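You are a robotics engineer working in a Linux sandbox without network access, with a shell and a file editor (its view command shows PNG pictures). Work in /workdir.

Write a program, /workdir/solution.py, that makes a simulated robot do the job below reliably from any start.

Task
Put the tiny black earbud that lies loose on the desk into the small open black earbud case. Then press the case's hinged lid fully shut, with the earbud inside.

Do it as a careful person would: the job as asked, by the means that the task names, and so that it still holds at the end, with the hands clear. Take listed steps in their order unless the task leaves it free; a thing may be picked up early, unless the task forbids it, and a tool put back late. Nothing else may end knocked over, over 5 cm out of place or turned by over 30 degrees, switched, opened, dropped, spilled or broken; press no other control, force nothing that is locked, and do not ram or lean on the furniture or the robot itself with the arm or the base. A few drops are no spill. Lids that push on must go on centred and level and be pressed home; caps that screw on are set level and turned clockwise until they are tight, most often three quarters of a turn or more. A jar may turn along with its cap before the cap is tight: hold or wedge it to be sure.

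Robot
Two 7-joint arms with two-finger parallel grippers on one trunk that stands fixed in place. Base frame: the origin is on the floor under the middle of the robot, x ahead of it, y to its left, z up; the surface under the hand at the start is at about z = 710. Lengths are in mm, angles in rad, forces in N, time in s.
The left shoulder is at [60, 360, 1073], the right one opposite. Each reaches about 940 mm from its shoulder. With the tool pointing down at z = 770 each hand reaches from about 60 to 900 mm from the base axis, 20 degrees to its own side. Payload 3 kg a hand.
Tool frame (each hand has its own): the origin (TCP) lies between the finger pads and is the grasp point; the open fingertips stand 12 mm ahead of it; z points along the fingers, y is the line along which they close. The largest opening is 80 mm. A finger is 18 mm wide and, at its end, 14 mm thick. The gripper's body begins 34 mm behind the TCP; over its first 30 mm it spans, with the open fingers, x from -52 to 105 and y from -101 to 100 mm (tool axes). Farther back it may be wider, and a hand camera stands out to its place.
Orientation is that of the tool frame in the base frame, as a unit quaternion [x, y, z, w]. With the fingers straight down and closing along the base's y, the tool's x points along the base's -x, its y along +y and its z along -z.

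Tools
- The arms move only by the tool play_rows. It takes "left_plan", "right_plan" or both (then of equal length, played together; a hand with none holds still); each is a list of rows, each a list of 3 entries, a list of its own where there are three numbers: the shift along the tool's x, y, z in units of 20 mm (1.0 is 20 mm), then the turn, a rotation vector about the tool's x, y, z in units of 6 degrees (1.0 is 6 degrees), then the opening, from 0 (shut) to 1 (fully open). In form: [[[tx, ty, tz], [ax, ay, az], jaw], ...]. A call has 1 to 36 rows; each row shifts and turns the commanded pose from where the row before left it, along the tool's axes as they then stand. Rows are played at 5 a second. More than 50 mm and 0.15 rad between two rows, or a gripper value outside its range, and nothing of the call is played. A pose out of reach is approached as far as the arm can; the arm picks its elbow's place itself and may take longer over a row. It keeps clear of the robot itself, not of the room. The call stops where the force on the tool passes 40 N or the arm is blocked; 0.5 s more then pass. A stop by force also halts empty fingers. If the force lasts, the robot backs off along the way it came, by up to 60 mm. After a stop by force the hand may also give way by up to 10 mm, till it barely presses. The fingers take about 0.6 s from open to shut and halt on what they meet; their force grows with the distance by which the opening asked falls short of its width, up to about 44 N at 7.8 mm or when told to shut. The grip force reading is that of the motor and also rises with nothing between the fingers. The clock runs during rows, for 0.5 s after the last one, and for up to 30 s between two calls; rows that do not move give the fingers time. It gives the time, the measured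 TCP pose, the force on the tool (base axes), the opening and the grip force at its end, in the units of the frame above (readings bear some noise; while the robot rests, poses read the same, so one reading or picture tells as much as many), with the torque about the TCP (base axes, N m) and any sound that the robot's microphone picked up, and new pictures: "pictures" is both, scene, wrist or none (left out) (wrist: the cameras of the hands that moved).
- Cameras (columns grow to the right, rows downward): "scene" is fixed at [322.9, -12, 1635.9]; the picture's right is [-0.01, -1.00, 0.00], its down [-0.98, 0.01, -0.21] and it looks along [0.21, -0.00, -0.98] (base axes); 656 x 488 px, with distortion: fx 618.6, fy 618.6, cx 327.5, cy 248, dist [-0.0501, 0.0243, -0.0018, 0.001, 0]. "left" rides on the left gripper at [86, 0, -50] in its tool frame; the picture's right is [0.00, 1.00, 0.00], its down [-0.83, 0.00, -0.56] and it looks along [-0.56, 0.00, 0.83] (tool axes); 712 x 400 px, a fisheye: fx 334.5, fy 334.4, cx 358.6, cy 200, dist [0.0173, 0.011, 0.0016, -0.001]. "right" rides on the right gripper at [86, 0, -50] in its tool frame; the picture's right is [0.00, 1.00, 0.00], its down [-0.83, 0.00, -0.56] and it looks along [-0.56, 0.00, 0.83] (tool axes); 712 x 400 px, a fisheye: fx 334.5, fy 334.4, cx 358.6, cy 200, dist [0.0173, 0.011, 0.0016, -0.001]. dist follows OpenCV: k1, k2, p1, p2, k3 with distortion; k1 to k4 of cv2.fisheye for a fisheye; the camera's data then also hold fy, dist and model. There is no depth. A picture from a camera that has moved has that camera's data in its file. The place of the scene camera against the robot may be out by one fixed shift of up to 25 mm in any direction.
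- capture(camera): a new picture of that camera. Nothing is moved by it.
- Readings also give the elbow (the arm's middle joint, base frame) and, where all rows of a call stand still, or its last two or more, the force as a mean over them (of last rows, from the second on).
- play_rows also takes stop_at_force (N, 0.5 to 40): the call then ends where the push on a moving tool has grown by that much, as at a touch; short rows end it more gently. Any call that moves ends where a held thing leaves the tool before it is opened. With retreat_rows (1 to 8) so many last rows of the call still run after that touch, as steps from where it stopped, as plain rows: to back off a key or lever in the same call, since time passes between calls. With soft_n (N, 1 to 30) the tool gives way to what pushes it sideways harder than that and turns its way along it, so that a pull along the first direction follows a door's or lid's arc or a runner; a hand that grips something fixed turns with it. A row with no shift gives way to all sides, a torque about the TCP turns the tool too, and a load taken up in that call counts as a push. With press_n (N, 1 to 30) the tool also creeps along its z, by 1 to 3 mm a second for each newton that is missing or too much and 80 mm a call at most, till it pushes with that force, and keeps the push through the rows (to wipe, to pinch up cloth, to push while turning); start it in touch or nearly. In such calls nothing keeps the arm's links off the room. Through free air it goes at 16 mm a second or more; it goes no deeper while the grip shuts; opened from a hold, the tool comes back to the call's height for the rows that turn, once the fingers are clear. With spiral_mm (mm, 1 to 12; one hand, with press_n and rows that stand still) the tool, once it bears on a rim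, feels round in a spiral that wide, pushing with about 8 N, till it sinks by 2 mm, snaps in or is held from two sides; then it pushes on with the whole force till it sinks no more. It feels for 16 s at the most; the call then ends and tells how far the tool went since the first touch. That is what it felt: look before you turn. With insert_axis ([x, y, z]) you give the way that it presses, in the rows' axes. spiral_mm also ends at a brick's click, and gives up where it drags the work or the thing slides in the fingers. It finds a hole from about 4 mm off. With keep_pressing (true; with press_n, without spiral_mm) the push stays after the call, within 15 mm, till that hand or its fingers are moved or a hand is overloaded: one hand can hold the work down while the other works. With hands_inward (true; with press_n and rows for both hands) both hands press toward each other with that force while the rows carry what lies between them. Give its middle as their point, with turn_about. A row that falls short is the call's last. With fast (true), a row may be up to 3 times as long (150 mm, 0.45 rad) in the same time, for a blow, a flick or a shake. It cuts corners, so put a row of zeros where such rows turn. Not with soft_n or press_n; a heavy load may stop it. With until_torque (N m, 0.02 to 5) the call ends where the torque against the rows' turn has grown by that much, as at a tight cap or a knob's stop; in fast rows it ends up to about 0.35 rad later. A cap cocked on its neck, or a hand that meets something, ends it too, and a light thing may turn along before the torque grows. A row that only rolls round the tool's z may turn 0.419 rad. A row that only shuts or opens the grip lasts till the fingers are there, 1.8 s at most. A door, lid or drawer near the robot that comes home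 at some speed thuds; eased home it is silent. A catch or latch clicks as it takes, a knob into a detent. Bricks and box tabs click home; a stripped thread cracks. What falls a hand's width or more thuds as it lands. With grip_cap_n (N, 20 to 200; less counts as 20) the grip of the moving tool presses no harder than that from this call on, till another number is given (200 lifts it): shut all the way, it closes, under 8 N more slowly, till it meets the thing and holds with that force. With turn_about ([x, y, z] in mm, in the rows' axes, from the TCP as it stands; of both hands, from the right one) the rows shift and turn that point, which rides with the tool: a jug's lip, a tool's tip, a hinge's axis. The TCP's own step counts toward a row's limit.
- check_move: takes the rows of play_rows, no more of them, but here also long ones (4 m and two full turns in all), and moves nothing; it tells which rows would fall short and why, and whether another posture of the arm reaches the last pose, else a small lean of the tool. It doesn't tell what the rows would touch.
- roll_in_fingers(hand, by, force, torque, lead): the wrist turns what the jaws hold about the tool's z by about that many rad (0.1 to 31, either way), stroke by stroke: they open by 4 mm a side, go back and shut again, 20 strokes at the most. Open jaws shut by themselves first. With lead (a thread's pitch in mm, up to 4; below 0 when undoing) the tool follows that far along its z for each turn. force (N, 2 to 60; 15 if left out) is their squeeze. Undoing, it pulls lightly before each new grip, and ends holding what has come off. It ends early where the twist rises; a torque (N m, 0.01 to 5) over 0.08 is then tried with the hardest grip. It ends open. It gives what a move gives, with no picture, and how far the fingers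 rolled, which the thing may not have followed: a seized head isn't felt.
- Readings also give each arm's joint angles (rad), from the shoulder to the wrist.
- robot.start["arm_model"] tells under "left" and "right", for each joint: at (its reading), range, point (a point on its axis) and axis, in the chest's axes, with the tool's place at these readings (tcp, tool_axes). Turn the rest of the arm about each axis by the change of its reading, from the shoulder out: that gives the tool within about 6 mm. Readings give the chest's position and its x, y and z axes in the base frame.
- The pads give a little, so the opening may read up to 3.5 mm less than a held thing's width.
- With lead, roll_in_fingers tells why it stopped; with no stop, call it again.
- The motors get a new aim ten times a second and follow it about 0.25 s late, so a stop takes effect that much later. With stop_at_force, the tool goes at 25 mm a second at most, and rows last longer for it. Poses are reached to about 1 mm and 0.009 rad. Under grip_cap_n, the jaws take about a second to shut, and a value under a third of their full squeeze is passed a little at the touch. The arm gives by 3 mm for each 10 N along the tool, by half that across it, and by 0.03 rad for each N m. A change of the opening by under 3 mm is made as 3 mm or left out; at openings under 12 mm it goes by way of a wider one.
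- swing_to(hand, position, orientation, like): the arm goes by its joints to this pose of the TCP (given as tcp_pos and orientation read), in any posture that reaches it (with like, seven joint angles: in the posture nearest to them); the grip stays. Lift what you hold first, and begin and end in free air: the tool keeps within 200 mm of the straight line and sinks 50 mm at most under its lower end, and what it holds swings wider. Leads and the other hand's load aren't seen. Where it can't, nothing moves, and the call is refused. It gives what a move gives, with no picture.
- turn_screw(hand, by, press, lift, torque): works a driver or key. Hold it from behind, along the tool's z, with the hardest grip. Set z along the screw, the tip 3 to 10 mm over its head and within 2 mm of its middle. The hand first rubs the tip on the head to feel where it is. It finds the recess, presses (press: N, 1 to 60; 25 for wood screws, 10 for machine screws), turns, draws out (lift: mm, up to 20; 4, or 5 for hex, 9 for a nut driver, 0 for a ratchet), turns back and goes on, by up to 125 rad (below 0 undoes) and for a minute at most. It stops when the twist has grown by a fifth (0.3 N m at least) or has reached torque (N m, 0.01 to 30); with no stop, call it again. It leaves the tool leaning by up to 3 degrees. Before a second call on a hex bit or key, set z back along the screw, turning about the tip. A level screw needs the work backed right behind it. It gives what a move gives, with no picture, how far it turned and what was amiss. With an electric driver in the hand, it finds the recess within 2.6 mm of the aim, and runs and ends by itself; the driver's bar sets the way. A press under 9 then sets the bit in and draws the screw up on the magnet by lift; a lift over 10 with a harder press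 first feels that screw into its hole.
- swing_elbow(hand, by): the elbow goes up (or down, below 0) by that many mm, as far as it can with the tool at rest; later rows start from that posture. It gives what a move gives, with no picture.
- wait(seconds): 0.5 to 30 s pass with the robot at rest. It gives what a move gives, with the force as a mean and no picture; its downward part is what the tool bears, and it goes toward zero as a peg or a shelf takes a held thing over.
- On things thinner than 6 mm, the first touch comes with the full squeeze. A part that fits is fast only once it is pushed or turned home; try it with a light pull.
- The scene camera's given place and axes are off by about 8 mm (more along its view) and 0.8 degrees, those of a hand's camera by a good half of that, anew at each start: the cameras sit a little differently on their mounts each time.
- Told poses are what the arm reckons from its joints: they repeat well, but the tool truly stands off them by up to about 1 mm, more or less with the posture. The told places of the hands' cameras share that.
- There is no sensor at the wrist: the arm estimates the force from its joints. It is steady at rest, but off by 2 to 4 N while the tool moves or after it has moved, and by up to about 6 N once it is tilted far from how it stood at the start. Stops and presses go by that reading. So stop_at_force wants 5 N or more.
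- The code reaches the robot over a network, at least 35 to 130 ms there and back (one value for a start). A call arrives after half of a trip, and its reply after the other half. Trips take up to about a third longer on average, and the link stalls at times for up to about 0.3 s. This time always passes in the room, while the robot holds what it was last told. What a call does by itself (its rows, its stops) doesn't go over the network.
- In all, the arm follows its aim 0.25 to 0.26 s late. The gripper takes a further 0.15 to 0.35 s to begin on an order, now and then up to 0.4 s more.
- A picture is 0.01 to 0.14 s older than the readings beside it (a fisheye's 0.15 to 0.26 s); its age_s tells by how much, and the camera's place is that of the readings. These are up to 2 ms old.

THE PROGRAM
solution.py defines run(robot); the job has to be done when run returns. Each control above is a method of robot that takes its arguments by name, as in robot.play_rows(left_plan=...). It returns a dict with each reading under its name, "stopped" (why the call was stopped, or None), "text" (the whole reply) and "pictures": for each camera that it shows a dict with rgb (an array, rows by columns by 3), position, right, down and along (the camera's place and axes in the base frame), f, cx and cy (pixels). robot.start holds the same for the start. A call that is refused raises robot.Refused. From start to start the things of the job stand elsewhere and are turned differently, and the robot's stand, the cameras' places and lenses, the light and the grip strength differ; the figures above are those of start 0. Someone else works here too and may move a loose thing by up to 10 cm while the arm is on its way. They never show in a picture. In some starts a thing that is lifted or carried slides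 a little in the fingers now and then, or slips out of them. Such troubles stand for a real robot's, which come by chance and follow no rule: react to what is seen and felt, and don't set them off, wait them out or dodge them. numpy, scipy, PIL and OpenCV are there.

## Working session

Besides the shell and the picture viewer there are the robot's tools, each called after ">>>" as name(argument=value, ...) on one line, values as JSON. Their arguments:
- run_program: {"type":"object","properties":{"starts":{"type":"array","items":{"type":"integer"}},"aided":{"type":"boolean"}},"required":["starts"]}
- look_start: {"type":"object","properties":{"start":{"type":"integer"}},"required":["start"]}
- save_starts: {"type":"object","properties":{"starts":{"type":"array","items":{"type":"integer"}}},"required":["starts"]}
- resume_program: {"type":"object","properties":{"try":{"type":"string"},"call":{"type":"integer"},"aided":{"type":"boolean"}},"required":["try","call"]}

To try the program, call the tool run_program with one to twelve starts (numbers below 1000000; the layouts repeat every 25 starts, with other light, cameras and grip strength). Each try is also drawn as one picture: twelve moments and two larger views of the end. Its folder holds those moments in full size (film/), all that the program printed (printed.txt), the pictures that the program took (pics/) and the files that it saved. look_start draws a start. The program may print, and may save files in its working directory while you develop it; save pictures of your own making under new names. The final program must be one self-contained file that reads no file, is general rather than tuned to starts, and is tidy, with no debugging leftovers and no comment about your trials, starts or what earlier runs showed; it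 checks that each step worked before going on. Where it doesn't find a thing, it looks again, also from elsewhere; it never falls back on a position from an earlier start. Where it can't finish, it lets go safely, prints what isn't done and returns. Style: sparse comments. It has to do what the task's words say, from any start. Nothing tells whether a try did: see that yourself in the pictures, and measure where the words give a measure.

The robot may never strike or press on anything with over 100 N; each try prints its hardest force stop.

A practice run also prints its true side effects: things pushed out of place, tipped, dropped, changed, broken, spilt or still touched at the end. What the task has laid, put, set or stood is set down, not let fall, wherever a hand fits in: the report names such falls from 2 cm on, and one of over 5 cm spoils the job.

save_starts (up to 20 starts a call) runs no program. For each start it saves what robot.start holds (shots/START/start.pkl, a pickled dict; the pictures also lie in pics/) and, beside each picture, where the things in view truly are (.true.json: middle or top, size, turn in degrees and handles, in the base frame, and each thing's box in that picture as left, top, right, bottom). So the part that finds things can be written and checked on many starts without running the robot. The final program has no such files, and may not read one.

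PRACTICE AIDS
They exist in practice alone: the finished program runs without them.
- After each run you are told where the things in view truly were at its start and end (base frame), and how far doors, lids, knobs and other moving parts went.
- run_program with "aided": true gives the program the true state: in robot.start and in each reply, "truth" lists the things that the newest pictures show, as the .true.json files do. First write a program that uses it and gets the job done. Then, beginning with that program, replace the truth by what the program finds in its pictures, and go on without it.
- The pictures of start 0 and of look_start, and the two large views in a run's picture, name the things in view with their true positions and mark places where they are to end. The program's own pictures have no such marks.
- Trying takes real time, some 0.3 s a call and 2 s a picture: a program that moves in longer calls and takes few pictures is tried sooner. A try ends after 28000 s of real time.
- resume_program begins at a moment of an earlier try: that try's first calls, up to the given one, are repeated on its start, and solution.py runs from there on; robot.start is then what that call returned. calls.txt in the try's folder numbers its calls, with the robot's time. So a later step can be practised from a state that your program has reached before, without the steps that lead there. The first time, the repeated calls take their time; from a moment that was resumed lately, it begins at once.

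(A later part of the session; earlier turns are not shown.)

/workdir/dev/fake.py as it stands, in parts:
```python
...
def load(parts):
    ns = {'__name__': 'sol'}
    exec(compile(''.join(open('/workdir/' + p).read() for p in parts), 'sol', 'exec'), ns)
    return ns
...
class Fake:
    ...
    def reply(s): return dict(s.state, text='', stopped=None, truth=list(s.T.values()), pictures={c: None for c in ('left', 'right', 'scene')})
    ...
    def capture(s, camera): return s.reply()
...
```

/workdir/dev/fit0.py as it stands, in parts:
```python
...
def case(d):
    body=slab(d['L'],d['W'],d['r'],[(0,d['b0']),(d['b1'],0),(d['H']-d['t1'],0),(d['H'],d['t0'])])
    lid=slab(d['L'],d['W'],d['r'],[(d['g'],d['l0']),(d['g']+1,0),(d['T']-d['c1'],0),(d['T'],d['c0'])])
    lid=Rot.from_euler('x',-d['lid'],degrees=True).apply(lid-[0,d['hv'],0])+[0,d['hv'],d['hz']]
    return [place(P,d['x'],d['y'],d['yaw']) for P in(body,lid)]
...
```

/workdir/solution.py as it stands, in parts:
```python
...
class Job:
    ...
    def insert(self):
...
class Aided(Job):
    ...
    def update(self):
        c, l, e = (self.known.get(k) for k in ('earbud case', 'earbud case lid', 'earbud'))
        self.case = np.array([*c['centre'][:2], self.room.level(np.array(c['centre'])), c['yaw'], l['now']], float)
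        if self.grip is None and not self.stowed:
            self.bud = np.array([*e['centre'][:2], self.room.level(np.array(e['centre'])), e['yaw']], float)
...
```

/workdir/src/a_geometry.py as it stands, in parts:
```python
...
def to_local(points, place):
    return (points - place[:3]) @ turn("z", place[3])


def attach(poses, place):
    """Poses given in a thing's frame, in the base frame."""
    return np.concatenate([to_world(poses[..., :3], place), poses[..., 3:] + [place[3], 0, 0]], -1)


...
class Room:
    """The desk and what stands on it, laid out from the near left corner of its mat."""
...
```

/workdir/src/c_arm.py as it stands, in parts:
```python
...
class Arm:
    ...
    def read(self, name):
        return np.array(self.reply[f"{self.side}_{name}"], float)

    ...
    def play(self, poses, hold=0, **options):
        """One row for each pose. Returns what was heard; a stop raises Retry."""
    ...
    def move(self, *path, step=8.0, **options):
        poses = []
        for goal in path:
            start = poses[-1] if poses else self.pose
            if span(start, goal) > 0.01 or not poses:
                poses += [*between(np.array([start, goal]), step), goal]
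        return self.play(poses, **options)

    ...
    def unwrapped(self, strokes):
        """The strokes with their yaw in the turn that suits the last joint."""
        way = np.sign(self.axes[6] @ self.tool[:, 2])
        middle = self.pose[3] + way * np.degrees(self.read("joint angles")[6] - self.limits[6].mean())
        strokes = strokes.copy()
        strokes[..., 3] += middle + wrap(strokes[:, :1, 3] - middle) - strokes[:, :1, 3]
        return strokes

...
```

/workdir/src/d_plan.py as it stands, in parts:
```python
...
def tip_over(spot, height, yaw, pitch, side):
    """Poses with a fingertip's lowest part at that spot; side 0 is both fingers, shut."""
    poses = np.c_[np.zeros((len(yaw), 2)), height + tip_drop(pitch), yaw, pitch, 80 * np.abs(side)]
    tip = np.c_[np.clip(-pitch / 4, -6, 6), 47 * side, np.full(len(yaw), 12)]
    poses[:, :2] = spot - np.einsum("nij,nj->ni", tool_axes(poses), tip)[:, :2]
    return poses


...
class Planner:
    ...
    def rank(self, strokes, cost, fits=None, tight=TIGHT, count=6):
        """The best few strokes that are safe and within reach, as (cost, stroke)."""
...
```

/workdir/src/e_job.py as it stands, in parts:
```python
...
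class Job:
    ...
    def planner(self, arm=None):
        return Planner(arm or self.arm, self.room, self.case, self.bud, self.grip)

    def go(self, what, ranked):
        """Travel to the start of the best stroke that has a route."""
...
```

View /workdir/runs/007_start0/film.png

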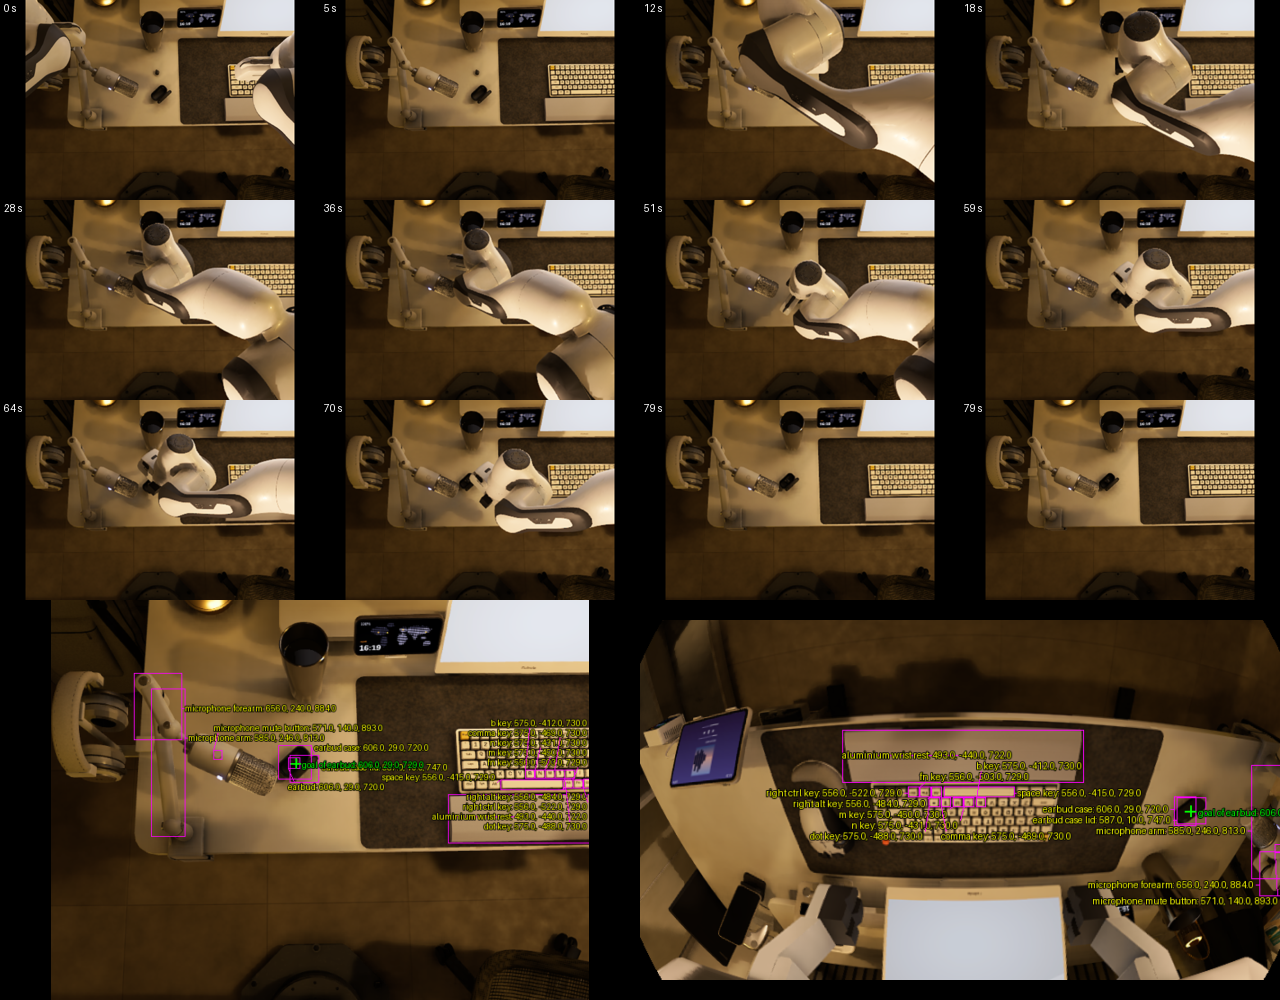

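```bash
cd /workdir && cat dev/e2.py dev/e3.py dev/lib0.py; cat runs/005_start24/printed.txt runs/006_start12/printed.txt; cat runs/007_start0/calls.txt | cut -c1-200
```

```text
def T(r):
    D={t['name']:t for t in r['truth']}
    c=D.get('earbud case');l=D.get('earbud case lid')
    print('   case',c and (c['centre'],c['yaw'],c['tilt']),'lid',l and l['now'], [x for x in r['text'].split('\n') if 'sound' in x or 'click' in x or 'heard' in x])
    return D
def run(robot):
    b=Bot(robot)
    D=T(robot.start); c=np.array(D['earbud case']['centre']); a=np.radians(D['earbud case']['yaw'])
    u=np.array([np.cos(a),np.sin(a),0]); v=np.array([-u[1],u[0],0]); c[2]=0
    R=orient(np.degrees(a)+90)
    P=lambda s,z: c+s*v+[0,0,z]
    b.go('right',P(-40,900),R,jaw=0.,hold=2)
    b.go('right',P(55,800),R,via=[(P(-40,800),R)],hold=1); T(b.snap('right'))
    b.go('right',P(52,766),R,hold=1); T(b.snap('right'))
    for s in [46,42,38,34,30,26,22,18,14,10,6,2,-2]:
        r=b.go('right',P(s,766),R,hold=2); T(r); T(b.snap('right'))
    b.go('right',P(-2,800),R,hold=3); T(b.snap('right'))
    b.go('right',P(-5,766),R,hold=1)
    for z in [762,758,755,753,751,750,749,748,747]:
        r=b.go('right',P(-5,z),R,hold=2); T(r); T(b.snap('right'))
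    b.go('right',P(-2,800),R,hold=3); T(b.snap('right'))
    b.save()
def run(robot):
    b=Bot(robot); h='right'
    D=T(robot.start); c=np.array(D['earbud case']['centre']); a=np.radians(D['earbud case']['yaw']); e=np.array(D['earbud']['centre'])
    u=np.array([np.cos(a),np.sin(a),0]); v=np.array([-u[1],u[0],0]); c[2]=0; e[2]=0; Z=np.array([0,0,1.])
    R=orient(np.degrees(a)+90,0,-20)
    b.go(h,c+u*-62+Z*900,R,hold=1)
    b.go(h,c+u*-62+Z*790,R,hold=1); T(b.snap(h))
    b.go(h,c+u*-62+Z*735,R,hold=1,step=10); T(b.snap(h))
    b.go(h,c+u*-62+Z*735,R,hold=8,jaw=0.,grip_cap_n=20); T(b.snap(h))
    b.go(h,c+u*-62+Z*738,R,hold=1)
    R2=orient(np.degrees(a)+90+50,0,-20); q=np.array([480,-85,0.])
    b.go(h,q+Z*738,R2,hold=1,step=10); T(b.snap(h))
    b.go(h,q+Z*735,R2,hold=1); b.go(h,q+Z*735,R2,hold=4,jaw=.2); T(b.snap(h))
    b.go(h,q+Z*800,R2,hold=1,step=20); D=T(b.snap(h))
    c=np.array(D['earbud case']['centre']); a=np.radians(D['earbud case']['yaw']);c[2]=0
    R=orient(60,0,-25); y=R[:,1]
    b.go(h,e-y*28+Z*790,R,hold=2,jaw=1.); T(b.snap(h))
    b.go(h,e-y*28+Z*726,R,hold=1,step=10); T(b.snap(h))
    b.go(h,e-y*28+Z*726,R,hold=8,jaw=0.); T(b.snap(h))
    b.go(h,e-y*28+Z*790,R,hold=1,step=20); T(b.snap(h)); w=b.last['right_width']
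    R=orient(np.degrees(a)+90,0,-10)
    b.go(h,c+Z*790,R,hold=1); T(b.snap(h))
    for z in (745,738,733,730):
        b.go(h,c+Z*z,R,hold=1,step=10); T(b.snap(h))
    b.go(h,c+Z*730,R,hold=5,jaw=(w+7)/80); T(b.snap(h))
    b.go(h,c+Z*790,R,hold=1,step=10); T(b.snap(h))
    b.go(h,c+Z*900+[0,-80,0],R,hold=1); T(b.snap(h))
    b.save()
import numpy as np, pickle
from scipy.spatial.transform import Rotation as Rot
def orient(yaw=0., tx=0., ty=0.):
    return (Rot.from_euler('z',yaw,degrees=True)*Rot.from_quat([0,1,0,0])*Rot.from_euler('y',ty,degrees=True)*Rot.from_euler('x',tx,degrees=True)).as_matrix()
class Bot:
    def __init__(s,robot):
        s.r=robot; s.last=robot.start; s.jaw={'left':1.,'right':1.}; s.log=[]; s.cmd={}
    def pose(s,h):
        return np.array(s.last[h+'_tcp_pos'],float),Rot.from_quat(s.last[h+'_orientation']).as_matrix()
    def rows(s,h,wps,step=40.,turn=.13,jaw=None):
        p,R=s.cmd.get(h) or s.pose(h); out=[]
        if jaw is not None: s.jaw[h]=jaw
        for q,Q in wps:
            q=np.array(q,float)
            Q=R if Q is None else Q
            w=Rot.from_matrix(R.T@Q).as_rotvec()
            n=max(1,int(np.ceil(max(np.linalg.norm(q-p)/step,np.linalg.norm(w)/turn))))
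            d=(q-p)/n
            for i in range(n):
                out.append([(R.T@d/20).tolist(),(np.degrees(w/n)/6).tolist(),s.jaw[h]])
                R=R@Rot.from_rotvec(w/n).as_matrix()
            p=q
        s.cmd[h]=(p,R)
        return out
    def go(s,h,p,R=None,step=40.,turn=.13,jaw=None,hold=0,via=(),**kw):
        rows=s.rows(h,list(via)+[(p,R)],step,turn,jaw)+[[[0,0,0],[0,0,0],s.jaw[h]]]*hold
        for i in range(0,len(rows),36):
            s.last=s.r.play_rows(**{h+'_plan':rows[i:i+36]},**kw)
            if s.last['stopped']: s.cmd[h]=None; break
        a,A=s.pose(h)
        print('to',np.round(p,1),'err',(a-p).round(1),'F',s.last[h+'_ft_force'],'w',s.last[h+'_width'],s.last[h+'_grip_force'],s.last['stopped'] or '',[x for x in s.last['text'].split('\n') if 'heard' in x])
        return s.last
    def snap(s,cam,tag=''):
        r=s.r.capture(camera=cam)
        s.log.append(dict(tag=tag,cam=cam,pic=r['pictures'][cam],read={k:v for k,v in s.last.items() if k!='pictures'},truth=r.get('truth')))
        return r
    def save(s): pickle.dump(s.log,open('log.pkl','wb'))

def T(r):
    D={t['name']:t for t in r['truth']}
    c=D.get('earbud case');l=D.get('earbud case lid');e=D.get('earbud')
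    print('   case',c and (c['centre'],c['yaw'],c['tilt']),'lid',l and l['now'],'bud',e and (e['centre'],e['yaw'],e['tilt'],e['size']))
    return D
   case ([505.0, -117.0, 720.0], -12.0, 0) lid 100.0 []
right to [ 496.7 -156.1  900. ] at [ 496.5 -156.1  899.7] rot err 0.006 F [-0.4, 1.1, -1.1] w 0.0 q [0.269, 0.093, 0.166, 2.463, -0.03, 0.583, -0.904] 
right to [516.4 -63.2 800. ] at [515.6 -62.9 800. ] rot err 0.008 F [1.3, 2.0, -1.0] w 0.0 q [0.421, 0.475, 0.143, 2.222, -0.152, 0.461, -0.677] 
   case ([505.0, -117.0, 720.0], -12.0, 0) lid 100.0 []
right to [515.8 -66.1 766. ] at [516.2 -66.8 766.3] rot err 0.006 F [0.0, 1.6, -0.2] w 0.0 q [0.422, 0.555, 0.129, 2.21, -0.168, 0.386, -0.674] 
   case ([505.0, -117.0, 720.0], -12.0, 0) lid 100.0 []
right to [514.6 -72.  766. ] at [515.3 -71.9 765.7] rot err 0.006 F [-0.5, 1.6, 0.5] w 0.0 q [0.424, 0.548, 0.12, 2.225, -0.176, 0.368, -0.67] 
   case ([505.0, -117.0, 720.0], -12.0, 0) lid 100.0 []
   case ([505.0, -117.0, 720.0], -12.0, 0) lid 100.0 []
right to [513.7 -75.9 766. ] at [513.3 -75.8 765.7] rot err 0.006 F [-0.2, 2.6, 0.6] w 0.0 q [0.419, 0.545, 0.122, 2.231, -0.175, 0.38, -0.677] 
   case ([505.0, -118.0, 720.0], -12.0, 0) lid 96.1 []
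   case ([505.0, -118.0, 720.0], -12.0, 0) lid 96.1 []
right to [512.9 -79.8 766. ] at [513.3 -79.8 765.8] rot err 0.004 F [-1.9, 1.9, -0.3] w 0.0 q [0.412, 0.539, 0.12, 2.244, -0.176, 0.363, -0.681] 
   case ([505.0, -118.0, 720.0], -11.0, 0) lid 89.8 []
   case ([505.0, -118.0, 720.0], -11.0, 0) lid 89.8 []
right to [512.1 -83.7 766. ] at [511.8 -83.7 766.9] rot err 0.004 F [-1.9, 2.0, -0.3] w 0.0 q [0.407, 0.531, 0.12, 2.258, -0.176, 0.36, -0.686] 
   case ([504.0, -118.0, 720.0], -11.0, 0) lid 80.6 []
   case ([504.0, -118.0, 720.0], -11.0, 0) lid 80.6 []
right to [511.2 -87.7 766. ] at [511.  -87.5 766. ] rot err 0.006 F [-0.2, 1.3, -1.5] w 0.0 q [0.393, 0.531, 0.127, 2.262, -0.171, 0.361, -0.7] 
   case ([504.0, -118.0, 720.0], -11.0, 0) lid 68.4 []
   case ([504.0, -118.0, 720.0], -11.0, 0) lid 68.4 []
right to [510.4 -91.6 766. ] at [510.9 -91.8 766.1] rot err 0.005 F [-0.2, 2.4, -0.7] w 0.0 q [0.394, 0.525, 0.119, 2.274, -0.18, 0.349, -0.696] 
   case ([504.0, -118.0, 720.0], -11.0, 0) lid 58.7 []
   case ([504.0, -118.0, 720.0], -11.0, 0) lid 58.7 []
right to [509.6 -95.5 766. ] at [509.3 -96.  765.4] rot err 0.010 F [-1.2, 1.2, 0.6] w 0.0 q [0.387, 0.522, 0.12, 2.278, -0.178, 0.36, -0.703] 
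   case ([504.0, -118.0, 720.0], -11.0, 0) lid 49.1 []
   case ([504.0, -118.0, 720.0], -11.0, 0) lid 49.1 []
right to [508.7 -99.4 766. ] at [508.8 -99.  766. ] rot err 0.005 F [-0.9, 0.9, -0.7] w 0.0 q [0.384, 0.517, 0.119, 2.293, -0.18, 0.339, -0.705] 
   case ([504.0, -118.0, 720.0], -11.0, 0) lid 44.5 []
   case ([504.0, -118.0, 720.0], -11.0, 0) lid 44.5 []
right to [ 507.9 -103.3  766. ] at [ 507.8 -103.3  766. ] rot err 0.006 F [-0.3, 2.6, -1.1] w 0.0 q [0.368, 0.511, 0.127, 2.299, -0.173, 0.342, -0.721] 
   case ([504.0, -118.0, 720.0], -11.0, 0) lid 36.8 []
   case ([504.0, -118.0, 720.0], -11.0, 0) lid 36.8 []
right to [ 507.1 -107.2  766. ] at [ 507.  -106.6  766.1] rot err 0.005 F [-0.4, 2.8, -0.9] w 0.0 q [0.372, 0.506, 0.119, 2.311, -0.182, 0.328, -0.716] 
   case ([504.0, -118.0, 720.0], -11.0, 0) lid 32.1 []
   case ([504.0, -118.0, 720.0], -11.0, 0) lid 32.1 []
right to [ 506.2 -111.1  766. ] at [ 506.  -111.6  766.2] rot err 0.005 F [-0.6, 2.3, 0.1] w 0.0 q [0.365, 0.501, 0.117, 2.323, -0.182, 0.323, -0.723] 
   case ([504.0, -118.0, 720.0], -11.0, 0) lid 27.1 []
   case ([504.0, -118.0, 720.0], -11.0, 0) lid 27.1 []
right to [ 505.4 -115.   766. ] at [ 505.5 -115.5  766. ] rot err 0.009 F [0.1, 1.4, 0.3] w 0.0 q [0.351, 0.499, 0.124, 2.327, -0.173, 0.328, -0.73] 
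   case ([504.0, -118.0, 720.0], -11.0, 0) lid 23.8 []
   case ([504.0, -118.0, 720.0], -11.0, 0) lid 23.8 []
right to [ 504.6 -119.   766. ] at [ 504.6 -118.7  765.8] rot err 0.003 F [0.0, 2.6, 0.8] w 0.0 q [0.354, 0.494, 0.117, 2.337, -0.183, 0.314, -0.73] 
   case ([504.0, -118.0, 720.0], -11.0, 0) lid 21.7 []
   case ([504.0, -118.0, 720.0], -11.0, 0) lid 21.7 []
right to [ 504.6 -119.   800. ] at [ 504.5 -118.7  799.7] rot err 0.002 F [-0.1, 1.9, -2.0] w 0.0 q [0.328, 0.403, 0.148, 2.36, -0.157, 0.387, -0.75] 
   case ([504.0, -118.0, 720.0], -11.0, 0) lid 21.7 []
right to [ 504.  -121.9  766. ] at [ 504.2 -121.8  766.1] rot err 0.002 F [-0.2, 2.0, 0.0] w 0.0 q [0.344, 0.49, 0.12, 2.342, -0.187, 0.318, -0.733] 
right to [ 504.  -121.9  762. ] at [ 504.5 -122.   762.2] rot err 0.002 F [-1.8, 2.3, -0.1] w 0.0 q [0.346, 0.503, 0.117, 2.339, -0.19, 0.309, -0.73] 
   case ([504.0, -117.0, 720.0], -10.0, 0) lid 12.7 []
   case ([504.0, -117.0, 720.0], -10.0, 0) lid 12.7 []
right to [ 504.  -121.9  758. ] at [ 503.4 -121.5  757.8] rot err 0.002 F [-1.2, 1.3, 1.1] w 0.0 q [0.349, 0.513, 0.113, 2.337, -0.194, 0.298, -0.726] 
   case ([504.0, -117.0, 720.0], -10.0, 0) lid 0.1 ['heard: click']
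   case ([504.0, -117.0, 720.0], -10.0, 0) lid 0.1 []
right to [ 504.  -121.9  755. ] at [ 504.4 -122.2  755.3] rot err 0.002 F [-1.5, 1.4, 0.9] w 0.0 q [0.351, 0.522, 0.112, 2.334, -0.195, 0.297, -0.726] 
   case ([504.0, -117.0, 720.0], -10.0, 0) lid 0.1 []
   case ([504.0, -117.0, 720.0], -10.0, 0) lid 0.1 []
right to [ 504.  -121.9  753. ] at [ 503.3 -121.6  754.2] rot err 0.000 F [-1.4, 0.7, 3.0] w 0.0 q [0.353, 0.524, 0.112, 2.334, -0.197, 0.291, -0.724] 
   case ([504.0, -117.0, 720.0], -10.0, 0) lid -0.0 []
   case ([504.0, -117.0, 720.0], -10.0, 0) lid -0.0 []
right to [ 504.  -121.9  751. ] at [ 504.5 -121.6  753.9] rot err 0.000 F [-2.6, 0.9, 11.2] w 0.0 q [0.351, 0.527, 0.112, 2.33, -0.197, 0.291, -0.726] 
   case ([505.0, -117.0, 720.0], -10.0, 0) lid -0.0 []
   case ([505.0, -117.0, 720.0], -10.0, 0) lid -0.0 []
right to [ 504.  -121.9  750. ] at [ 504.7 -121.6  753.7] rot err 0.008 F [-3.3, -0.7, 20.1] w 0.0 q [0.353, 0.527, 0.11, 2.334, -0.199, 0.281, -0.724] 
   case ([506.0, -117.0, 720.0], -10.0, 0) lid -0.0 []
   case ([506.0, -117.0, 720.0], -10.0, 0) lid -0.0 []
right to [ 504.  -121.9  749. ] at [ 504.9 -121.2  753.7] rot err 0.005 F [-4.0, -0.9, 31.0] w 0.0 q [0.353, 0.529, 0.108, 2.33, -0.201, 0.286, -0.723] 
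   case ([506.0, -116.0, 720.0], -10.0, 0) lid -0.0 []
   case ([506.0, -116.0, 720.0], -10.0, 0) lid -0.0 []
right to [ 504.  -121.9  748. ] at [ 506.3 -121.2  754. ] rot err 0.011 F [-2.5, 2.2, 3.4] w 9.0 q [0.351, 0.527, 0.11, 2.33, -0.202, 0.283, -0.723] stopped in row 2 (right hand): the force on the tool passed its limit at 42 N (the readings are from after the stop); the commanded pose is now the measured one
   case ([504.0, -117.0, 720.0], -10.0, 0) lid -0.0 []
   case ([508.0, -118.0, 720.0], -11.0, 0) lid -0.0 []
right to [ 504.  -121.9  747. ] at [ 506.2 -121.   753.6] rot err 0.006 F [-0.3, -0.7, 19.2] w 0.3 q [0.351, 0.529, 0.112, 2.327, -0.201, 0.29, -0.723] 
   case ([508.0, -118.0, 720.0], -11.0, 0) lid -0.0 []
   case ([508.0, -118.0, 720.0], -11.0, 0) lid -0.0 []
right to [ 504.6 -119.   800. ] at [ 502.5 -120.2  792.2] rot err 0.007 F [-0.8, 2.3, 0.7] w 0.0 q [0.312, 0.421, 0.159, 2.361, -0.164, 0.377, -0.75] 
   case ([505.0, -118.0, 720.0], -11.0, 0) lid -0.0 []
   case ([514.0, -100.0, 720.0], -105.0, 0) lid 100.0 bud ([407.0, -101.0, 716.0], -37.0, 0, [18.0, 15.0, 12.0])
to [530.  -40.1 900. ] err [ 0.4  0.  -0.5] F [0.6, 1.8, -1.9] w 80.0 0.0  []
to [530.  -40.1 790. ] err [-0.   0.4 -0.1] F [0.8, -0.2, 0.8] w 80.0 0.0  []
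   case ([514.0, -100.0, 720.0], -105.0, 0) lid 100.0 bud ([407.0, -101.0, 716.0], -37.0, 0, [18.0, 15.0, 12.0])
to [530.  -40.1 735. ] err [ 0.8  0.  -0.1] F [-0.4, 0.7, -1.3] w 80.0 0.1  []
   case ([514.0, -100.0, 720.0], -105.0, 0) lid 100.0 bud ([407.0, -101.0, 716.0], -37.0, 0, [18.0, 15.0, 12.0])
to [530.  -40.1 735. ] err [ 0.8 -0.2  0. ] F [-0.6, 0.7, -1.1] w 2.3 20.6  []
   case ([522.0, -70.0, 720.0], -105.0, 0) lid 100.0 bud ([407.0, -101.0, 716.0], -37.0, 0, [18.0, 15.0, 12.0])
to [530.  -40.1 738. ] err [ 0.8 -0.1 -0.1] F [-0.8, 1.4, -1.6] w 2.3 20.1  []
to [480. -85. 738.] err [ 0.3 -0.7  0. ] F [-0.2, 1.4, -1.5] w 2.3 20.3  []
   case ([498.0, -112.0, 723.0], -55.0, 0) lid 100.0 bud ([407.0, -101.0, 716.0], -37.0, 0, [18.0, 15.0, 12.0])
to [480. -85. 735.] err [0.6 0.3 0.6] F [-0.4, 0.6, 1.8] w 2.3 20.5  []
to [480. -85. 735.] err [0.6 0.3 0.5] F [-0.9, 0.6, -0.4] w 16.3 0.1  []
   case ([499.0, -111.0, 722.0], -56.0, 7) lid 100.0 bud ([407.0, -101.0, 716.0], -37.0, 0, [18.0, 15.0, 12.0])
to [480. -85. 800.] err [ 0.9  0.2 -0.2] F [0.7, 2.1, 0.3] w 16.3 0.1  []
   case ([499.0, -111.0, 722.0], -56.0, 7) lid 100.0 bud ([407.0, -101.0, 716.0], -37.0, 0, [18.0, 15.0, 12.0])
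to [ 431.2 -115.   790. ] err [1.  0.3 0.4] F [-1.1, 1.4, -0.9] w 80.0 0.1  []
   case ([499.0, -111.0, 722.0], -56.0, 7) lid 100.0 bud ([407.0, -101.0, 716.0], -37.0, 0, [18.0, 15.0, 12.0])
to [ 431.2 -115.   726. ] err [ 0.9 -0.1  1. ] F [-0.2, 1.2, 4.2] w 80.0 0.1  []
   case ([499.0, -111.0, 722.0], -56.0, 7) lid 100.0 bud ([407.0, -101.0, 716.0], -37.0, 0, [18.0, 15.0, 12.0])
to [ 431.2 -115.   726. ] err [ 0.7  0.6 -0.7] F [-0.5, 1.5, 0.8] w 17.5 19.7  []
   case ([499.0, -111.0, 722.0], -56.0, 7) lid 100.0 bud ([432.0, -114.0, 716.0], -29.0, 1, [18.0, 15.0, 12.0])
to [ 431.2 -115.   790. ] err [ 0.6 -0.1 -0.1] F [0.0, 1.2, -1.2] w 17.5 19.4  []
   case ([499.0, -111.0, 722.0], -56.0, 7) lid 100.0 bud ([432.0, -115.0, 781.0], -29.0, 1, [18.0, 15.0, 12.0])
to [ 499. -111.  790.] err [ 1.2  0.  -0.4] F [0.4, -0.2, -0.8] w 17.5 19.7  []
   case ([499.0, -111.0, 722.0], -56.0, 7) lid 100.0 bud ([498.0, -112.0, 780.0], -55.0, 16, [18.0, 15.0, 12.0])
to [ 499. -111.  745.] err [ 0.4 -0.2 -0.2] F [-1.4, -0.3, -0.3] w 17.5 19.3  []
   case ([499.0, -111.0, 722.0], -56.0, 7) lid 100.0 bud ([498.0, -112.0, 736.0], -55.0, 16, [18.0, 15.0, 12.0])
to [ 499. -111.  738.] err [ 0.8  0.1 -0.4] F [-1.2, 1.0, 0.6] w 17.5 19.9  []
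   case ([499.0, -111.0, 722.0], -56.0, 7) lid 100.0 bud ([498.0, -112.0, 728.0], -55.0, 16, [18.0, 15.0, 12.0])
to [ 499. -111.  733.] err [ 1.  -0.1 -0.5] F [-0.1, 1.7, 1.2] w 17.5 19.2  []
   case ([499.0, -111.0, 722.0], -56.0, 7) lid 100.0 bud ([498.0, -112.0, 723.0], -55.0, 16, [18.0, 15.0, 12.0])
to [ 499. -111.  730.] err [1.3 0.2 2.2] F [-0.9, 1.3, 7.9] w 17.5 19.6  []
   case ([499.0, -111.0, 722.0], -56.0, 7) lid 100.0 bud ([499.0, -112.0, 723.0], -55.0, 15, [18.0, 15.0, 12.0])
to [ 499. -111.  730.] err [1.3 0.2 2.4] F [0.9, 2.3, 0.3] w 24.4 0.1  []
   case ([499.0, -111.0, 722.0], -56.0, 7) lid 100.0 bud ([500.0, -111.0, 722.0], -53.0, 7, [18.0, 15.0, 12.0])
to [ 499. -111.  790.] err [ 0.  -0.4 -1.3] F [-0.2, 1.2, -1.0] w 24.4 0.0  []
   case ([499.0, -111.0, 722.0], -56.0, 7) lid 100.0 bud ([500.0, -111.0, 722.0], -53.0, 7, [18.0, 15.0, 12.0])
to [ 499. -191.  900.] err [ 0.3 -0.2 -1. ] F [0.7, 0.6, 0.1] w 24.4 0.2  []
   case ([499.0, -111.0, 722.0], -56.0, 7) lid 100.0 bud ([500.0, -111.0, 722.0], -53.0, 7, [18.0, 15.0, 12.0])
1 2.0 s play_rows
2 4.6 s play_rows
3 4.7 s capture
4 12.0 s play_rows
5 13.1 s wait
6 13.2 s capture
7 17.5 s play_rows
8 18.6 s wait
9 18.8 s capture
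10 27.6 s play_rows
11 28.7 s wait
12 28.8 s capture
13 30.0 s play_rows
14 32.0 s play_rows
15 36.4 s play_rows
16 38.0 s play_rows
17 45.0 s play_rows
18 46.1 s wait
19 46.2 s capture
20 47.3 s play_rows
21 48.8 s play_rows
22 50.8 s play_rows
23 52.2 s play_rows
24 53.3 s wait
25 53.4 s capture
26 59.1 s play_rows
27 60.2 s wait
28 60.3 s capture
29 61.5 s play_rows
30 64.3 s play_rows
31 66.7 s play_rows
32 69.7 s play_rows
33 70.8 s wait
34 70.9 s capture
35 78.5 s play_rows
```

```bash
cd /workdir && cat > dev/x_lid.py <<'EOF'

import os
def truth_of(reply):
    return {t['name']: t for t in reply.get('truth') or []}
VARIANTS = VARS
def run(robot):
    try: n = int(open('/tmp/counter').read())
    except Exception as e: n = 0; print(e)
    open('/tmp/counter', 'w').write(str(n + 1))
    yaw, pitch, side, path, step = VARIANTS[n % len(VARIANTS)]
    print('variant', n, VARIANTS[n % len(VARIANTS)])
    job = Job(robot); T = truth_of(robot.start); arm = job.arm
    job.room = Room(np.array([442.5, -92.5, 710, 0.]))
    c = T['earbud case']; job.case = case = np.array([*c['centre'][:2], 710, c['yaw'], 100.])
    job.bud = np.r_[T['earbud']['centre'][:2], 710, 0]
    one = lambda v: np.array([float(v)])
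    stroke = attach(np.concatenate([tip_over(np.array([0, v]), h, one(yaw), one(pitch), one(side)) for v, h in path]), case)
    job.go('x', job.planner().rank(stroke[None], np.zeros(1)))
    stroke = arm.unwrapped(stroke[None])[0]
    def tell(tag):
        r = robot.capture(camera='right'); T.update(truth_of(r)); c = T['earbud case']
        print('  ', tag, to_local(np.array(c['centre']), case).round(0), c['yaw'] - case[3], c['tilt'], 'lid', T['earbud case lid']['now'], arm.read('ft_force'))
    if step:
        for p, q in zip(path[1:], stroke[1:]):
            print(arm.move(q, step=step), end=''); tell(p)
    else:
        print(arm.play(stroke[1:], hold=1), end=''); tell('end')
EOF
cat > dev/mk.sh <<'EOF'
#!/bin/bash
cd /workdir; (cat src/a_geometry.py src/c_arm.py src/d_plan.py src/e_job.py; echo "VARS = $2"; cat $1) > solution.py; echo 0 > /tmp/counter; chmod 666 /tmp/counter
EOF
chmod +x dev/mk.sh
dev/mk.sh dev/x_lid.py "[(0,0,0,[(60,50),(46,50),(42,50),(38,50),(34,50),(30,50),(26,49),(20,46),(14,42),(9,36),(7,31)],2),
(0,0,0,[(60,44),(46,44),(42,44),(38,44),(34,44),(30,44),(26,44),(20,44),(14,42),(9,36),(7,31)],2),
(0,0,0,[(64,44),(18,44)],0)]"
```

```text
(no output)
```

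>>> run_program(starts=[0,25,50], aided=true)

```text
start 0: the program ran to its end; ended at 24 s after 21 calls; force stops 0; side effects: none; picture: runs/008_start0/film.png
truly, at the start (base frame, mm): earbud middle [641.0, -9.0, 716.0], turned -13.0 degrees; earbud case middle [559.0, -15.0, 720.0], turned 133.0 degrees; earbud case lid middle [539.0, -34.0, 747.0], turned to 100.0 degrees (shut 0.0, open 100.0); microphone forearm middle [656.0, 240.0, 884.0], turned to -0.0 degrees (shut -40.0, open 60.0); microphone arm middle [585.0, 246.0, 813.0], turned to 0.0 degrees (shut -50.0, open 15.0); microphone mute button middle [571.0, 140.0, 893.0], slid to -0.0 (shut 0.0, open 2.0); microphone middle [564.0, 124.0, 860.0], turned to -0.0 degrees (shut -10.0, open 45.0); headset middle [650.0, 385.0, 801.0], turned -90.0 degrees; left ctrl key middle [556.0, -296.0, 729.0], slid to -0.0 (shut 0.0, open 3.0); sys key middle [556.0, -320.0, 729.0], slid to -0.0 (shut 0.0, open 3.0); left shift key middle [575.0, -305.0, 730.0], slid to -0.0 (shut 0.0, open 3.0); left alt key middle [556.0, -343.0, 729.0], slid to -0.0 (shut 0.0, open 3.0); z key middle [575.0, -336.0, 730.0], slid to -0.0 (shut 0.0, open 3.0); caps key middle [594.0, -301.0, 731.0], slid to -0.0 (shut 0.0, open 3.0); a key middle [594.0, -327.0, 731.0], slid to -0.0 (shut 0.0, open 3.0); x key middle [575.0, -355.0, 730.0], slid to -0.0 (shut 0.0, open 3.0)
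truly, at the end (base frame, mm): earbud middle [641.0, -9.0, 716.0], turned -13.0 degrees; earbud case middle [585.0, 7.0, 720.0], turned 133.0 degrees; earbud case lid middle [570.0, -6.0, 749.0], turned to 76.8 degrees (shut 0.0, open 100.0); microphone forearm middle [656.0, 240.0, 884.0], turned to -0.0 degrees (shut -40.0, open 60.0); microphone arm middle [585.0, 246.0, 813.0], turned to 0.0 degrees (shut -50.0, open 15.0); microphone mute button middle [571.0, 140.0, 893.0], slid to -0.0 (shut 0.0, open 2.0); microphone middle [564.0, 124.0, 860.0], turned to -0.0 degrees (shut -10.0, open 45.0); steel tumbler middle [761.0, 6.0, 796.0], turned -90.0 degrees; headset middle [650.0, 385.0, 801.0], turned -90.0 degrees; caps key middle [594.0, -301.0, 731.0], slid to -0.0 (shut 0.0, open 3.0); tick key middle [632.0, -294.0, 733.0], slid to -0.0 (shut 0.0, open 3.0); tab key middle [613.0, -298.0, 732.0], slid to -0.0 (shut 0.0, open 3.0); esc key middle [651.0, -294.0, 734.0], slid to -0.0 (shut 0.0, open 3.0); brown phone middle [807.0, -159.0, 828.0], turned 1.0 degrees; one key middle [632.0, -313.0, 733.0], slid to -0.0 (shut 0.0, open 3.0); q key middle [613.0, -322.0, 732.0], slid to -0.0 (shut 0.0, open 3.0)
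truly, parts that move: earbud case lid turns from 0 (shut) to 100 (open) degrees: 100 at the start, 76.8 to 100 on the way, 76.8 at the end; microphone forearm turns from -40 (shut) to 60 (open) degrees: -0 at the start, -0 to -0 on the way, -0 at the end; microphone arm turns from -50 (shut) to 15 (open) degrees: 0 at the start, 0 to 0 on the way, 0 at the end; microphone mute button slides from 0 (shut) to 2 (open) mm: -0 at the start, -0 to -0 on the way, -0 at the end; microphone turns from -10 (shut) to 45 (open) degrees: -0 at the start, -0 to -0 on the way, -0 at the end; left ctrl key slides from 0 (shut) to 3 (open) mm: -0 at the start, -0 to -0 on the way, -0 at the end; sys key slides from 0 (shut) to 3 (open) mm: -0 at the start, -0 to -0 on the way, -0 at the end; left shift key slides from 0 (shut) to 3 (open) mm: -0 at the start, -0 to -0 on the way, -0 at the end
variant 0 (0, 0, 0, [(60, 50), (46, 50), (42, 50), (38, 50), (34, 50), (30, 50), (26, 49), (20, 46), (14, 42), (9, 36), (7, 31)], 2)
   (46, 50) [ 0. -3. 10.] 0.0 0 lid 98.9 [ 1.4 -1.4  1.3]
   (42, 50) [-0. -6. 10.] 0.0 0 lid 97.7 [ 1.2 -0.6  0.6]
   (38, 50) [-0. -9. 10.] 0.0 0 lid 95.9 [ 2.  -2.3  1.5]
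   (34, 50) [ -1. -11.  10.] 0.0 0 lid 93.2 [ 1.3 -1.4  0.8]
   (30, 50) [ -0. -13.  10.] 0.0 0 lid 89.7 [ 1.9 -0.8  0.9]
   (26, 49) [ -1. -16.  10.] 0.0 0 lid 87.2 [ 0.4 -0.3  1.6]
   (20, 46) [ -1. -20.  10.] 0.0 0 lid 84.1 [ 1.5 -1.2  1.5]
   (14, 42) [ -1. -26.  10.] 0.0 0 lid 82.6 [ 1.3 -1.3  0.8]
   (9, 36) [ -1. -32.  10.] 0.0 0 lid 81.8 [ 1.1 -1.8  0.7]
   (7, 31) [ -2. -34.  10.] 0.0 0 lid 76.8 [ 1.6 -1.3  1.7]

start 25: the program ran to its end; ended at 24 s after 21 calls; force stops 0; side effects: none; picture: runs/008_start25/film.png
truly, at the start (base frame, mm): earbud middle [641.0, -9.0, 716.0], turned -13.0 degrees; earbud case middle [559.0, -15.0, 720.0], turned 133.0 degrees; earbud case lid middle [539.0, -34.0, 747.0], turned to 100.0 degrees (shut 0.0, open 100.0); microphone mute button middle [571.0, 140.0, 893.0], slid to -0.0 (shut 0.0, open 2.0); microphone middle [564.0, 124.0, 860.0], turned to -0.0 degrees (shut -10.0, open 45.0); microphone arm middle [585.0, 246.0, 813.0], turned to 0.0 degrees (shut -50.0, open 15.0); microphone forearm middle [656.0, 240.0, 884.0], turned to -0.0 degrees (shut -40.0, open 60.0); tab key middle [613.0, -298.0, 732.0], slid to -0.0 (shut 0.0, open 3.0); tick key middle [632.0, -294.0, 733.0], slid to -0.0 (shut 0.0, open 3.0); caps key middle [594.0, -301.0, 731.0], slid to -0.0 (shut 0.0, open 3.0); esc key middle [651.0, -294.0, 734.0], slid to -0.0 (shut 0.0, open 3.0); left shift key middle [575.0, -305.0, 730.0], slid to -0.0 (shut 0.0, open 3.0); one key middle [632.0, -313.0, 733.0], slid to -0.0 (shut 0.0, open 3.0); q key middle [613.0, -322.0, 732.0], slid to -0.0 (shut 0.0, open 3.0); left ctrl key middle [556.0, -296.0, 729.0], slid to -0.0 (shut 0.0, open 3.0); a key middle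 [594.0, -327.0, 731.0], slid to -0.0 (shut 0.0, open 3.0)
truly, at the end (base frame, mm): earbud middle [641.0, -9.0, 716.0], turned -13.0 degrees; earbud case middle [592.0, 16.0, 720.0], turned 133.0 degrees; earbud case lid middle [572.0, -2.0, 747.0], turned to 99.9 degrees (shut 0.0, open 100.0); microphone mute button middle [571.0, 140.0, 893.0], slid to -0.0 (shut 0.0, open 2.0); microphone middle [564.0, 124.0, 860.0], turned to -0.0 degrees (shut -10.0, open 45.0); microphone arm middle [585.0, 246.0, 813.0], turned to 0.0 degrees (shut -50.0, open 15.0); microphone forearm middle [656.0, 240.0, 884.0], turned to -0.0 degrees (shut -40.0, open 60.0); steel tumbler middle [761.0, 6.0, 796.0], turned -90.0 degrees; left ctrl key middle [556.0, -296.0, 729.0], slid to -0.0 (shut 0.0, open 3.0); caps key middle [594.0, -301.0, 731.0], slid to -0.0 (shut 0.0, open 3.0); tick key middle [632.0, -294.0, 733.0], slid to -0.0 (shut 0.0, open 3.0); tab key middle [613.0, -298.0, 732.0], slid to -0.0 (shut 0.0, open 3.0); left shift key middle [575.0, -305.0, 730.0], slid to -0.0 (shut 0.0, open 3.0); esc key middle [651.0, -294.0, 734.0], slid to -0.0 (shut 0.0, open 3.0); brown phone middle [807.0, -159.0, 828.0], turned 1.0 degrees; sys key middle [556.0, -320.0, 729.0], slid to -0.0 (shut 0.0, open 3.0)
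truly, parts that move: earbud case lid turns from 0 (shut) to 100 (open) degrees: 100 at the start, 88 to 100 on the way, 99.9 at the end; microphone mute button slides from 0 (shut) to 2 (open) mm: -0 at the start, -0 to -0 on the way, -0 at the end; microphone turns from -10 (shut) to 45 (open) degrees: -0 at the start, -0 to -0 on the way, -0 at the end; microphone arm turns from -50 (shut) to 15 (open) degrees: 0 at the start, 0 to 0 on the way, 0 at the end; microphone forearm turns from -40 (shut) to 60 (open) degrees: -0 at the start, -0 to -0 on the way, -0 at the end; tab key slides from 0 (shut) to 3 (open) mm: -0 at the start, -0 to -0 on the way, -0 at the end; tick key slides from 0 (shut) to 3 (open) mm: -0 at the start, -0 to -0 on the way, -0 at the end; caps key slides from 0 (shut) to 3 (open) mm: -0 at the start, -0 to -0 on the way, -0 at the end
variant 1 (0, 0, 0, [(60, 44), (46, 44), (42, 44), (38, 44), (34, 44), (30, 44), (26, 44), (20, 44), (14, 42), (9, 36), (7, 31)], 2)
   (46, 44) [ 0. -3. 10.] 0.0 0 lid 98.5 [-1.4 -2.1 -0.9]
   (42, 44) [ 0. -6. 10.] 0.0 0 lid 97.0 [-1.6 -1.6 -0.3]
   (38, 44) [ 0. -8. 10.] 0.0 0 lid 95.2 [-1.2 -3.   0. ]
   (34, 44) [ -0. -11.  10.] 0.0 0 lid 92.6 [-0.7 -2.5 -0.6]
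   (30, 44) [  0. -13.  10.] 0.0 0 lid 89.6 [-0.1 -2.6 -0.6]
   (26, 44) [ -0. -16.  10.] 0.0 0 lid 89.0 [ 0.3 -2.5 -0.6]
   (20, 44) [  0. -22.  10.] 0.0 0 lid 88.5 [-0.4 -4.1  0.5]
   (14, 42) [ -0. -28.  10.] 0.0 0 lid 88.0 [-0.3 -3.8  0.4]
   (9, 36) [  0. -42.  10.] 0.0 0 lid 99.9 [ 0.1 -2.4  0.8]
   (7, 31) [  0. -45.  10.] 0.0 0 lid 99.9 [ 0.  -2.8  0.7]

start 50: the program ran to its end; ended at 8 s after 3 calls; force stops 0; side effects: none; picture: runs/008_start50/film.png
truly, at the start (base frame, mm): earbud middle [641.0, -9.0, 716.0], turned -13.0 degrees; earbud case middle [559.0, -15.0, 720.0], turned 133.0 degrees; earbud case lid middle [539.0, -34.0, 747.0], turned to 100.0 degrees (shut 0.0, open 100.0); microphone forearm middle [656.0, 240.0, 884.0], turned to -0.0 degrees (shut -40.0, open 60.0); microphone mute button middle [571.0, 140.0, 893.0], slid to -0.0 (shut 0.0, open 2.0); microphone arm middle [585.0, 246.0, 813.0], turned to 0.0 degrees (shut -50.0, open 15.0); microphone middle [564.0, 124.0, 860.0], turned to -0.0 degrees (shut -10.0, open 45.0); headset middle [650.0, 385.0, 801.0], turned -90.0 degrees; left ctrl key middle [556.0, -296.0, 729.0], slid to -0.0 (shut 0.0, open 3.0); sys key middle [556.0, -320.0, 729.0], slid to -0.0 (shut 0.0, open 3.0); left shift key middle [575.0, -305.0, 730.0], slid to -0.0 (shut 0.0, open 3.0); caps key middle [594.0, -301.0, 731.0], slid to -0.0 (shut 0.0, open 3.0); left alt key middle [556.0, -343.0, 729.0], slid to -0.0 (shut 0.0, open 3.0); z key middle [575.0, -336.0, 730.0], slid to -0.0 (shut 0.0, open 3.0); a key middle [594.0, -327.0, 731.0], slid to -0.0 (shut 0.0, open 3.0); tab key middle [613.0, -298.0, 732.0], slid to -0.0 (shut 0.0, open 3.0)
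truly, at the end (base frame, mm): earbud middle [641.0, -9.0, 716.0], turned -13.0 degrees; earbud case middle [579.0, 5.0, 720.0], turned 133.0 degrees; earbud case lid middle [560.0, -13.0, 747.0], turned to 94.3 degrees (shut 0.0, open 100.0); microphone forearm middle [656.0, 240.0, 884.0], turned to -0.0 degrees (shut -40.0, open 60.0); microphone middle [564.0, 124.0, 860.0], turned to -0.0 degrees (shut -10.0, open 45.0); microphone mute button middle [571.0, 140.0, 893.0], slid to -0.0 (shut 0.0, open 2.0); microphone arm middle [585.0, 246.0, 813.0], turned to 0.0 degrees (shut -50.0, open 15.0); steel tumbler middle [761.0, 6.0, 796.0], turned -90.0 degrees; headset middle [650.0, 385.0, 801.0], turned -90.0 degrees; left ctrl key middle [556.0, -296.0, 729.0], slid to -0.0 (shut 0.0, open 3.0); caps key middle [594.0, -301.0, 731.0], slid to -0.0 (shut 0.0, open 3.0); tab key middle [613.0, -298.0, 732.0], slid to -0.0 (shut 0.0, open 3.0); left shift key middle [575.0, -305.0, 730.0], slid to -0.0 (shut 0.0, open 3.0); tick key middle [632.0, -294.0, 733.0], slid to -0.0 (shut 0.0, open 3.0); esc key middle [651.0, -294.0, 734.0], slid to -0.0 (shut 0.0, open 3.0); sys key middle [556.0, -320.0, 729.0], slid to -0.0 (shut 0.0, open 3.0)
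truly, parts that move: earbud case lid turns from 0 (shut) to 100 (open) degrees: 100 at the start, 94.3 to 100 on the way, 94.3 at the end; microphone forearm turns from -40 (shut) to 60 (open) degrees: -0 at the start, -0 to -0 on the way, -0 at the end; microphone mute button slides from 0 (shut) to 2 (open) mm: -0 at the start, -0 to -0 on the way, -0 at the end; microphone arm turns from -50 (shut) to 15 (open) degrees: 0 at the start, 0 to 0 on the way, 0 at the end; microphone turns from -10 (shut) to 45 (open) degrees: -0 at the start, -0 to -0 on the way, -0 at the end; left ctrl key slides from 0 (shut) to 3 (open) mm: -0 at the start, -0 to -0 on the way, -0 at the end; sys key slides from 0 (shut) to 3 (open) mm: -0 at the start, -0 to -0 on the way, -0 at the end; left shift key slides from 0 (shut) to 3 (open) mm: -0 at the start, -0 to -0 on the way, -0 at the end
variant 2 (0, 0, 0, [(64, 44), (18, 44)], 0)
   end [  1. -28.  10.] 0.0 0 lid 94.3 [-1.3 -1.8  1.2]
```

```bash
cd /workdir && dev/mk.sh dev/x_lid.py "[(90,0,0,[(24,62),(24,57),(24,56),(24,55),(24,54),(24,53),(20,53),(16,53),(12,53),(8,53),(4,52),(0,50),(-4,46),(-8,40),(-10,31)],1),
(90,15,0,[(17,62),(17,55),(17,54),(17,53),(17,52),(17,51),(13,51),(9,51),(5,51),(1,50),(-3,48),(-7,44),(-10,39),(-11,31)],1),
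(0,0,0,[(24,62),(24,54),(20,54),(16,54),(12,54),(8,54),(4,53),(0,51),(-4,47),(-8,41),(-10,31)],1)]" && sed -i "s/job.go('x'/job.go('x'/" solution.py && python - <<'EOF'
import sys; sys.path.insert(0,'dev')
from fake import *
S=load(['src/a_geometry.py','src/c_arm.py','src/d_plan.py'])
one=lambda v:np.array([float(v)])
p=S['tip_over'](np.array([0,17]),50,one(90),one(15),one(0)); print(p, S['tool_axes'](p)[0][:,2]); print(S['placed'](S['marked'](np.array([[8.75,0,12],[-8.75,0,12.]]),0),p))
EOF
```

```text
[[-3.16199705e-17  1.64836067e+01  6.38557766e+01  9.00000000e+01
   1.50000000e+01  0.00000000e+00]] [-1.58480958e-17 -2.58819045e-01 -9.65925826e-01]
[[[-7.39323732e-16  4.92592717e+00  5.45293333e+01]
  [ 2.95729493e-16  2.18296291e+01  5.00000000e+01]]]
```

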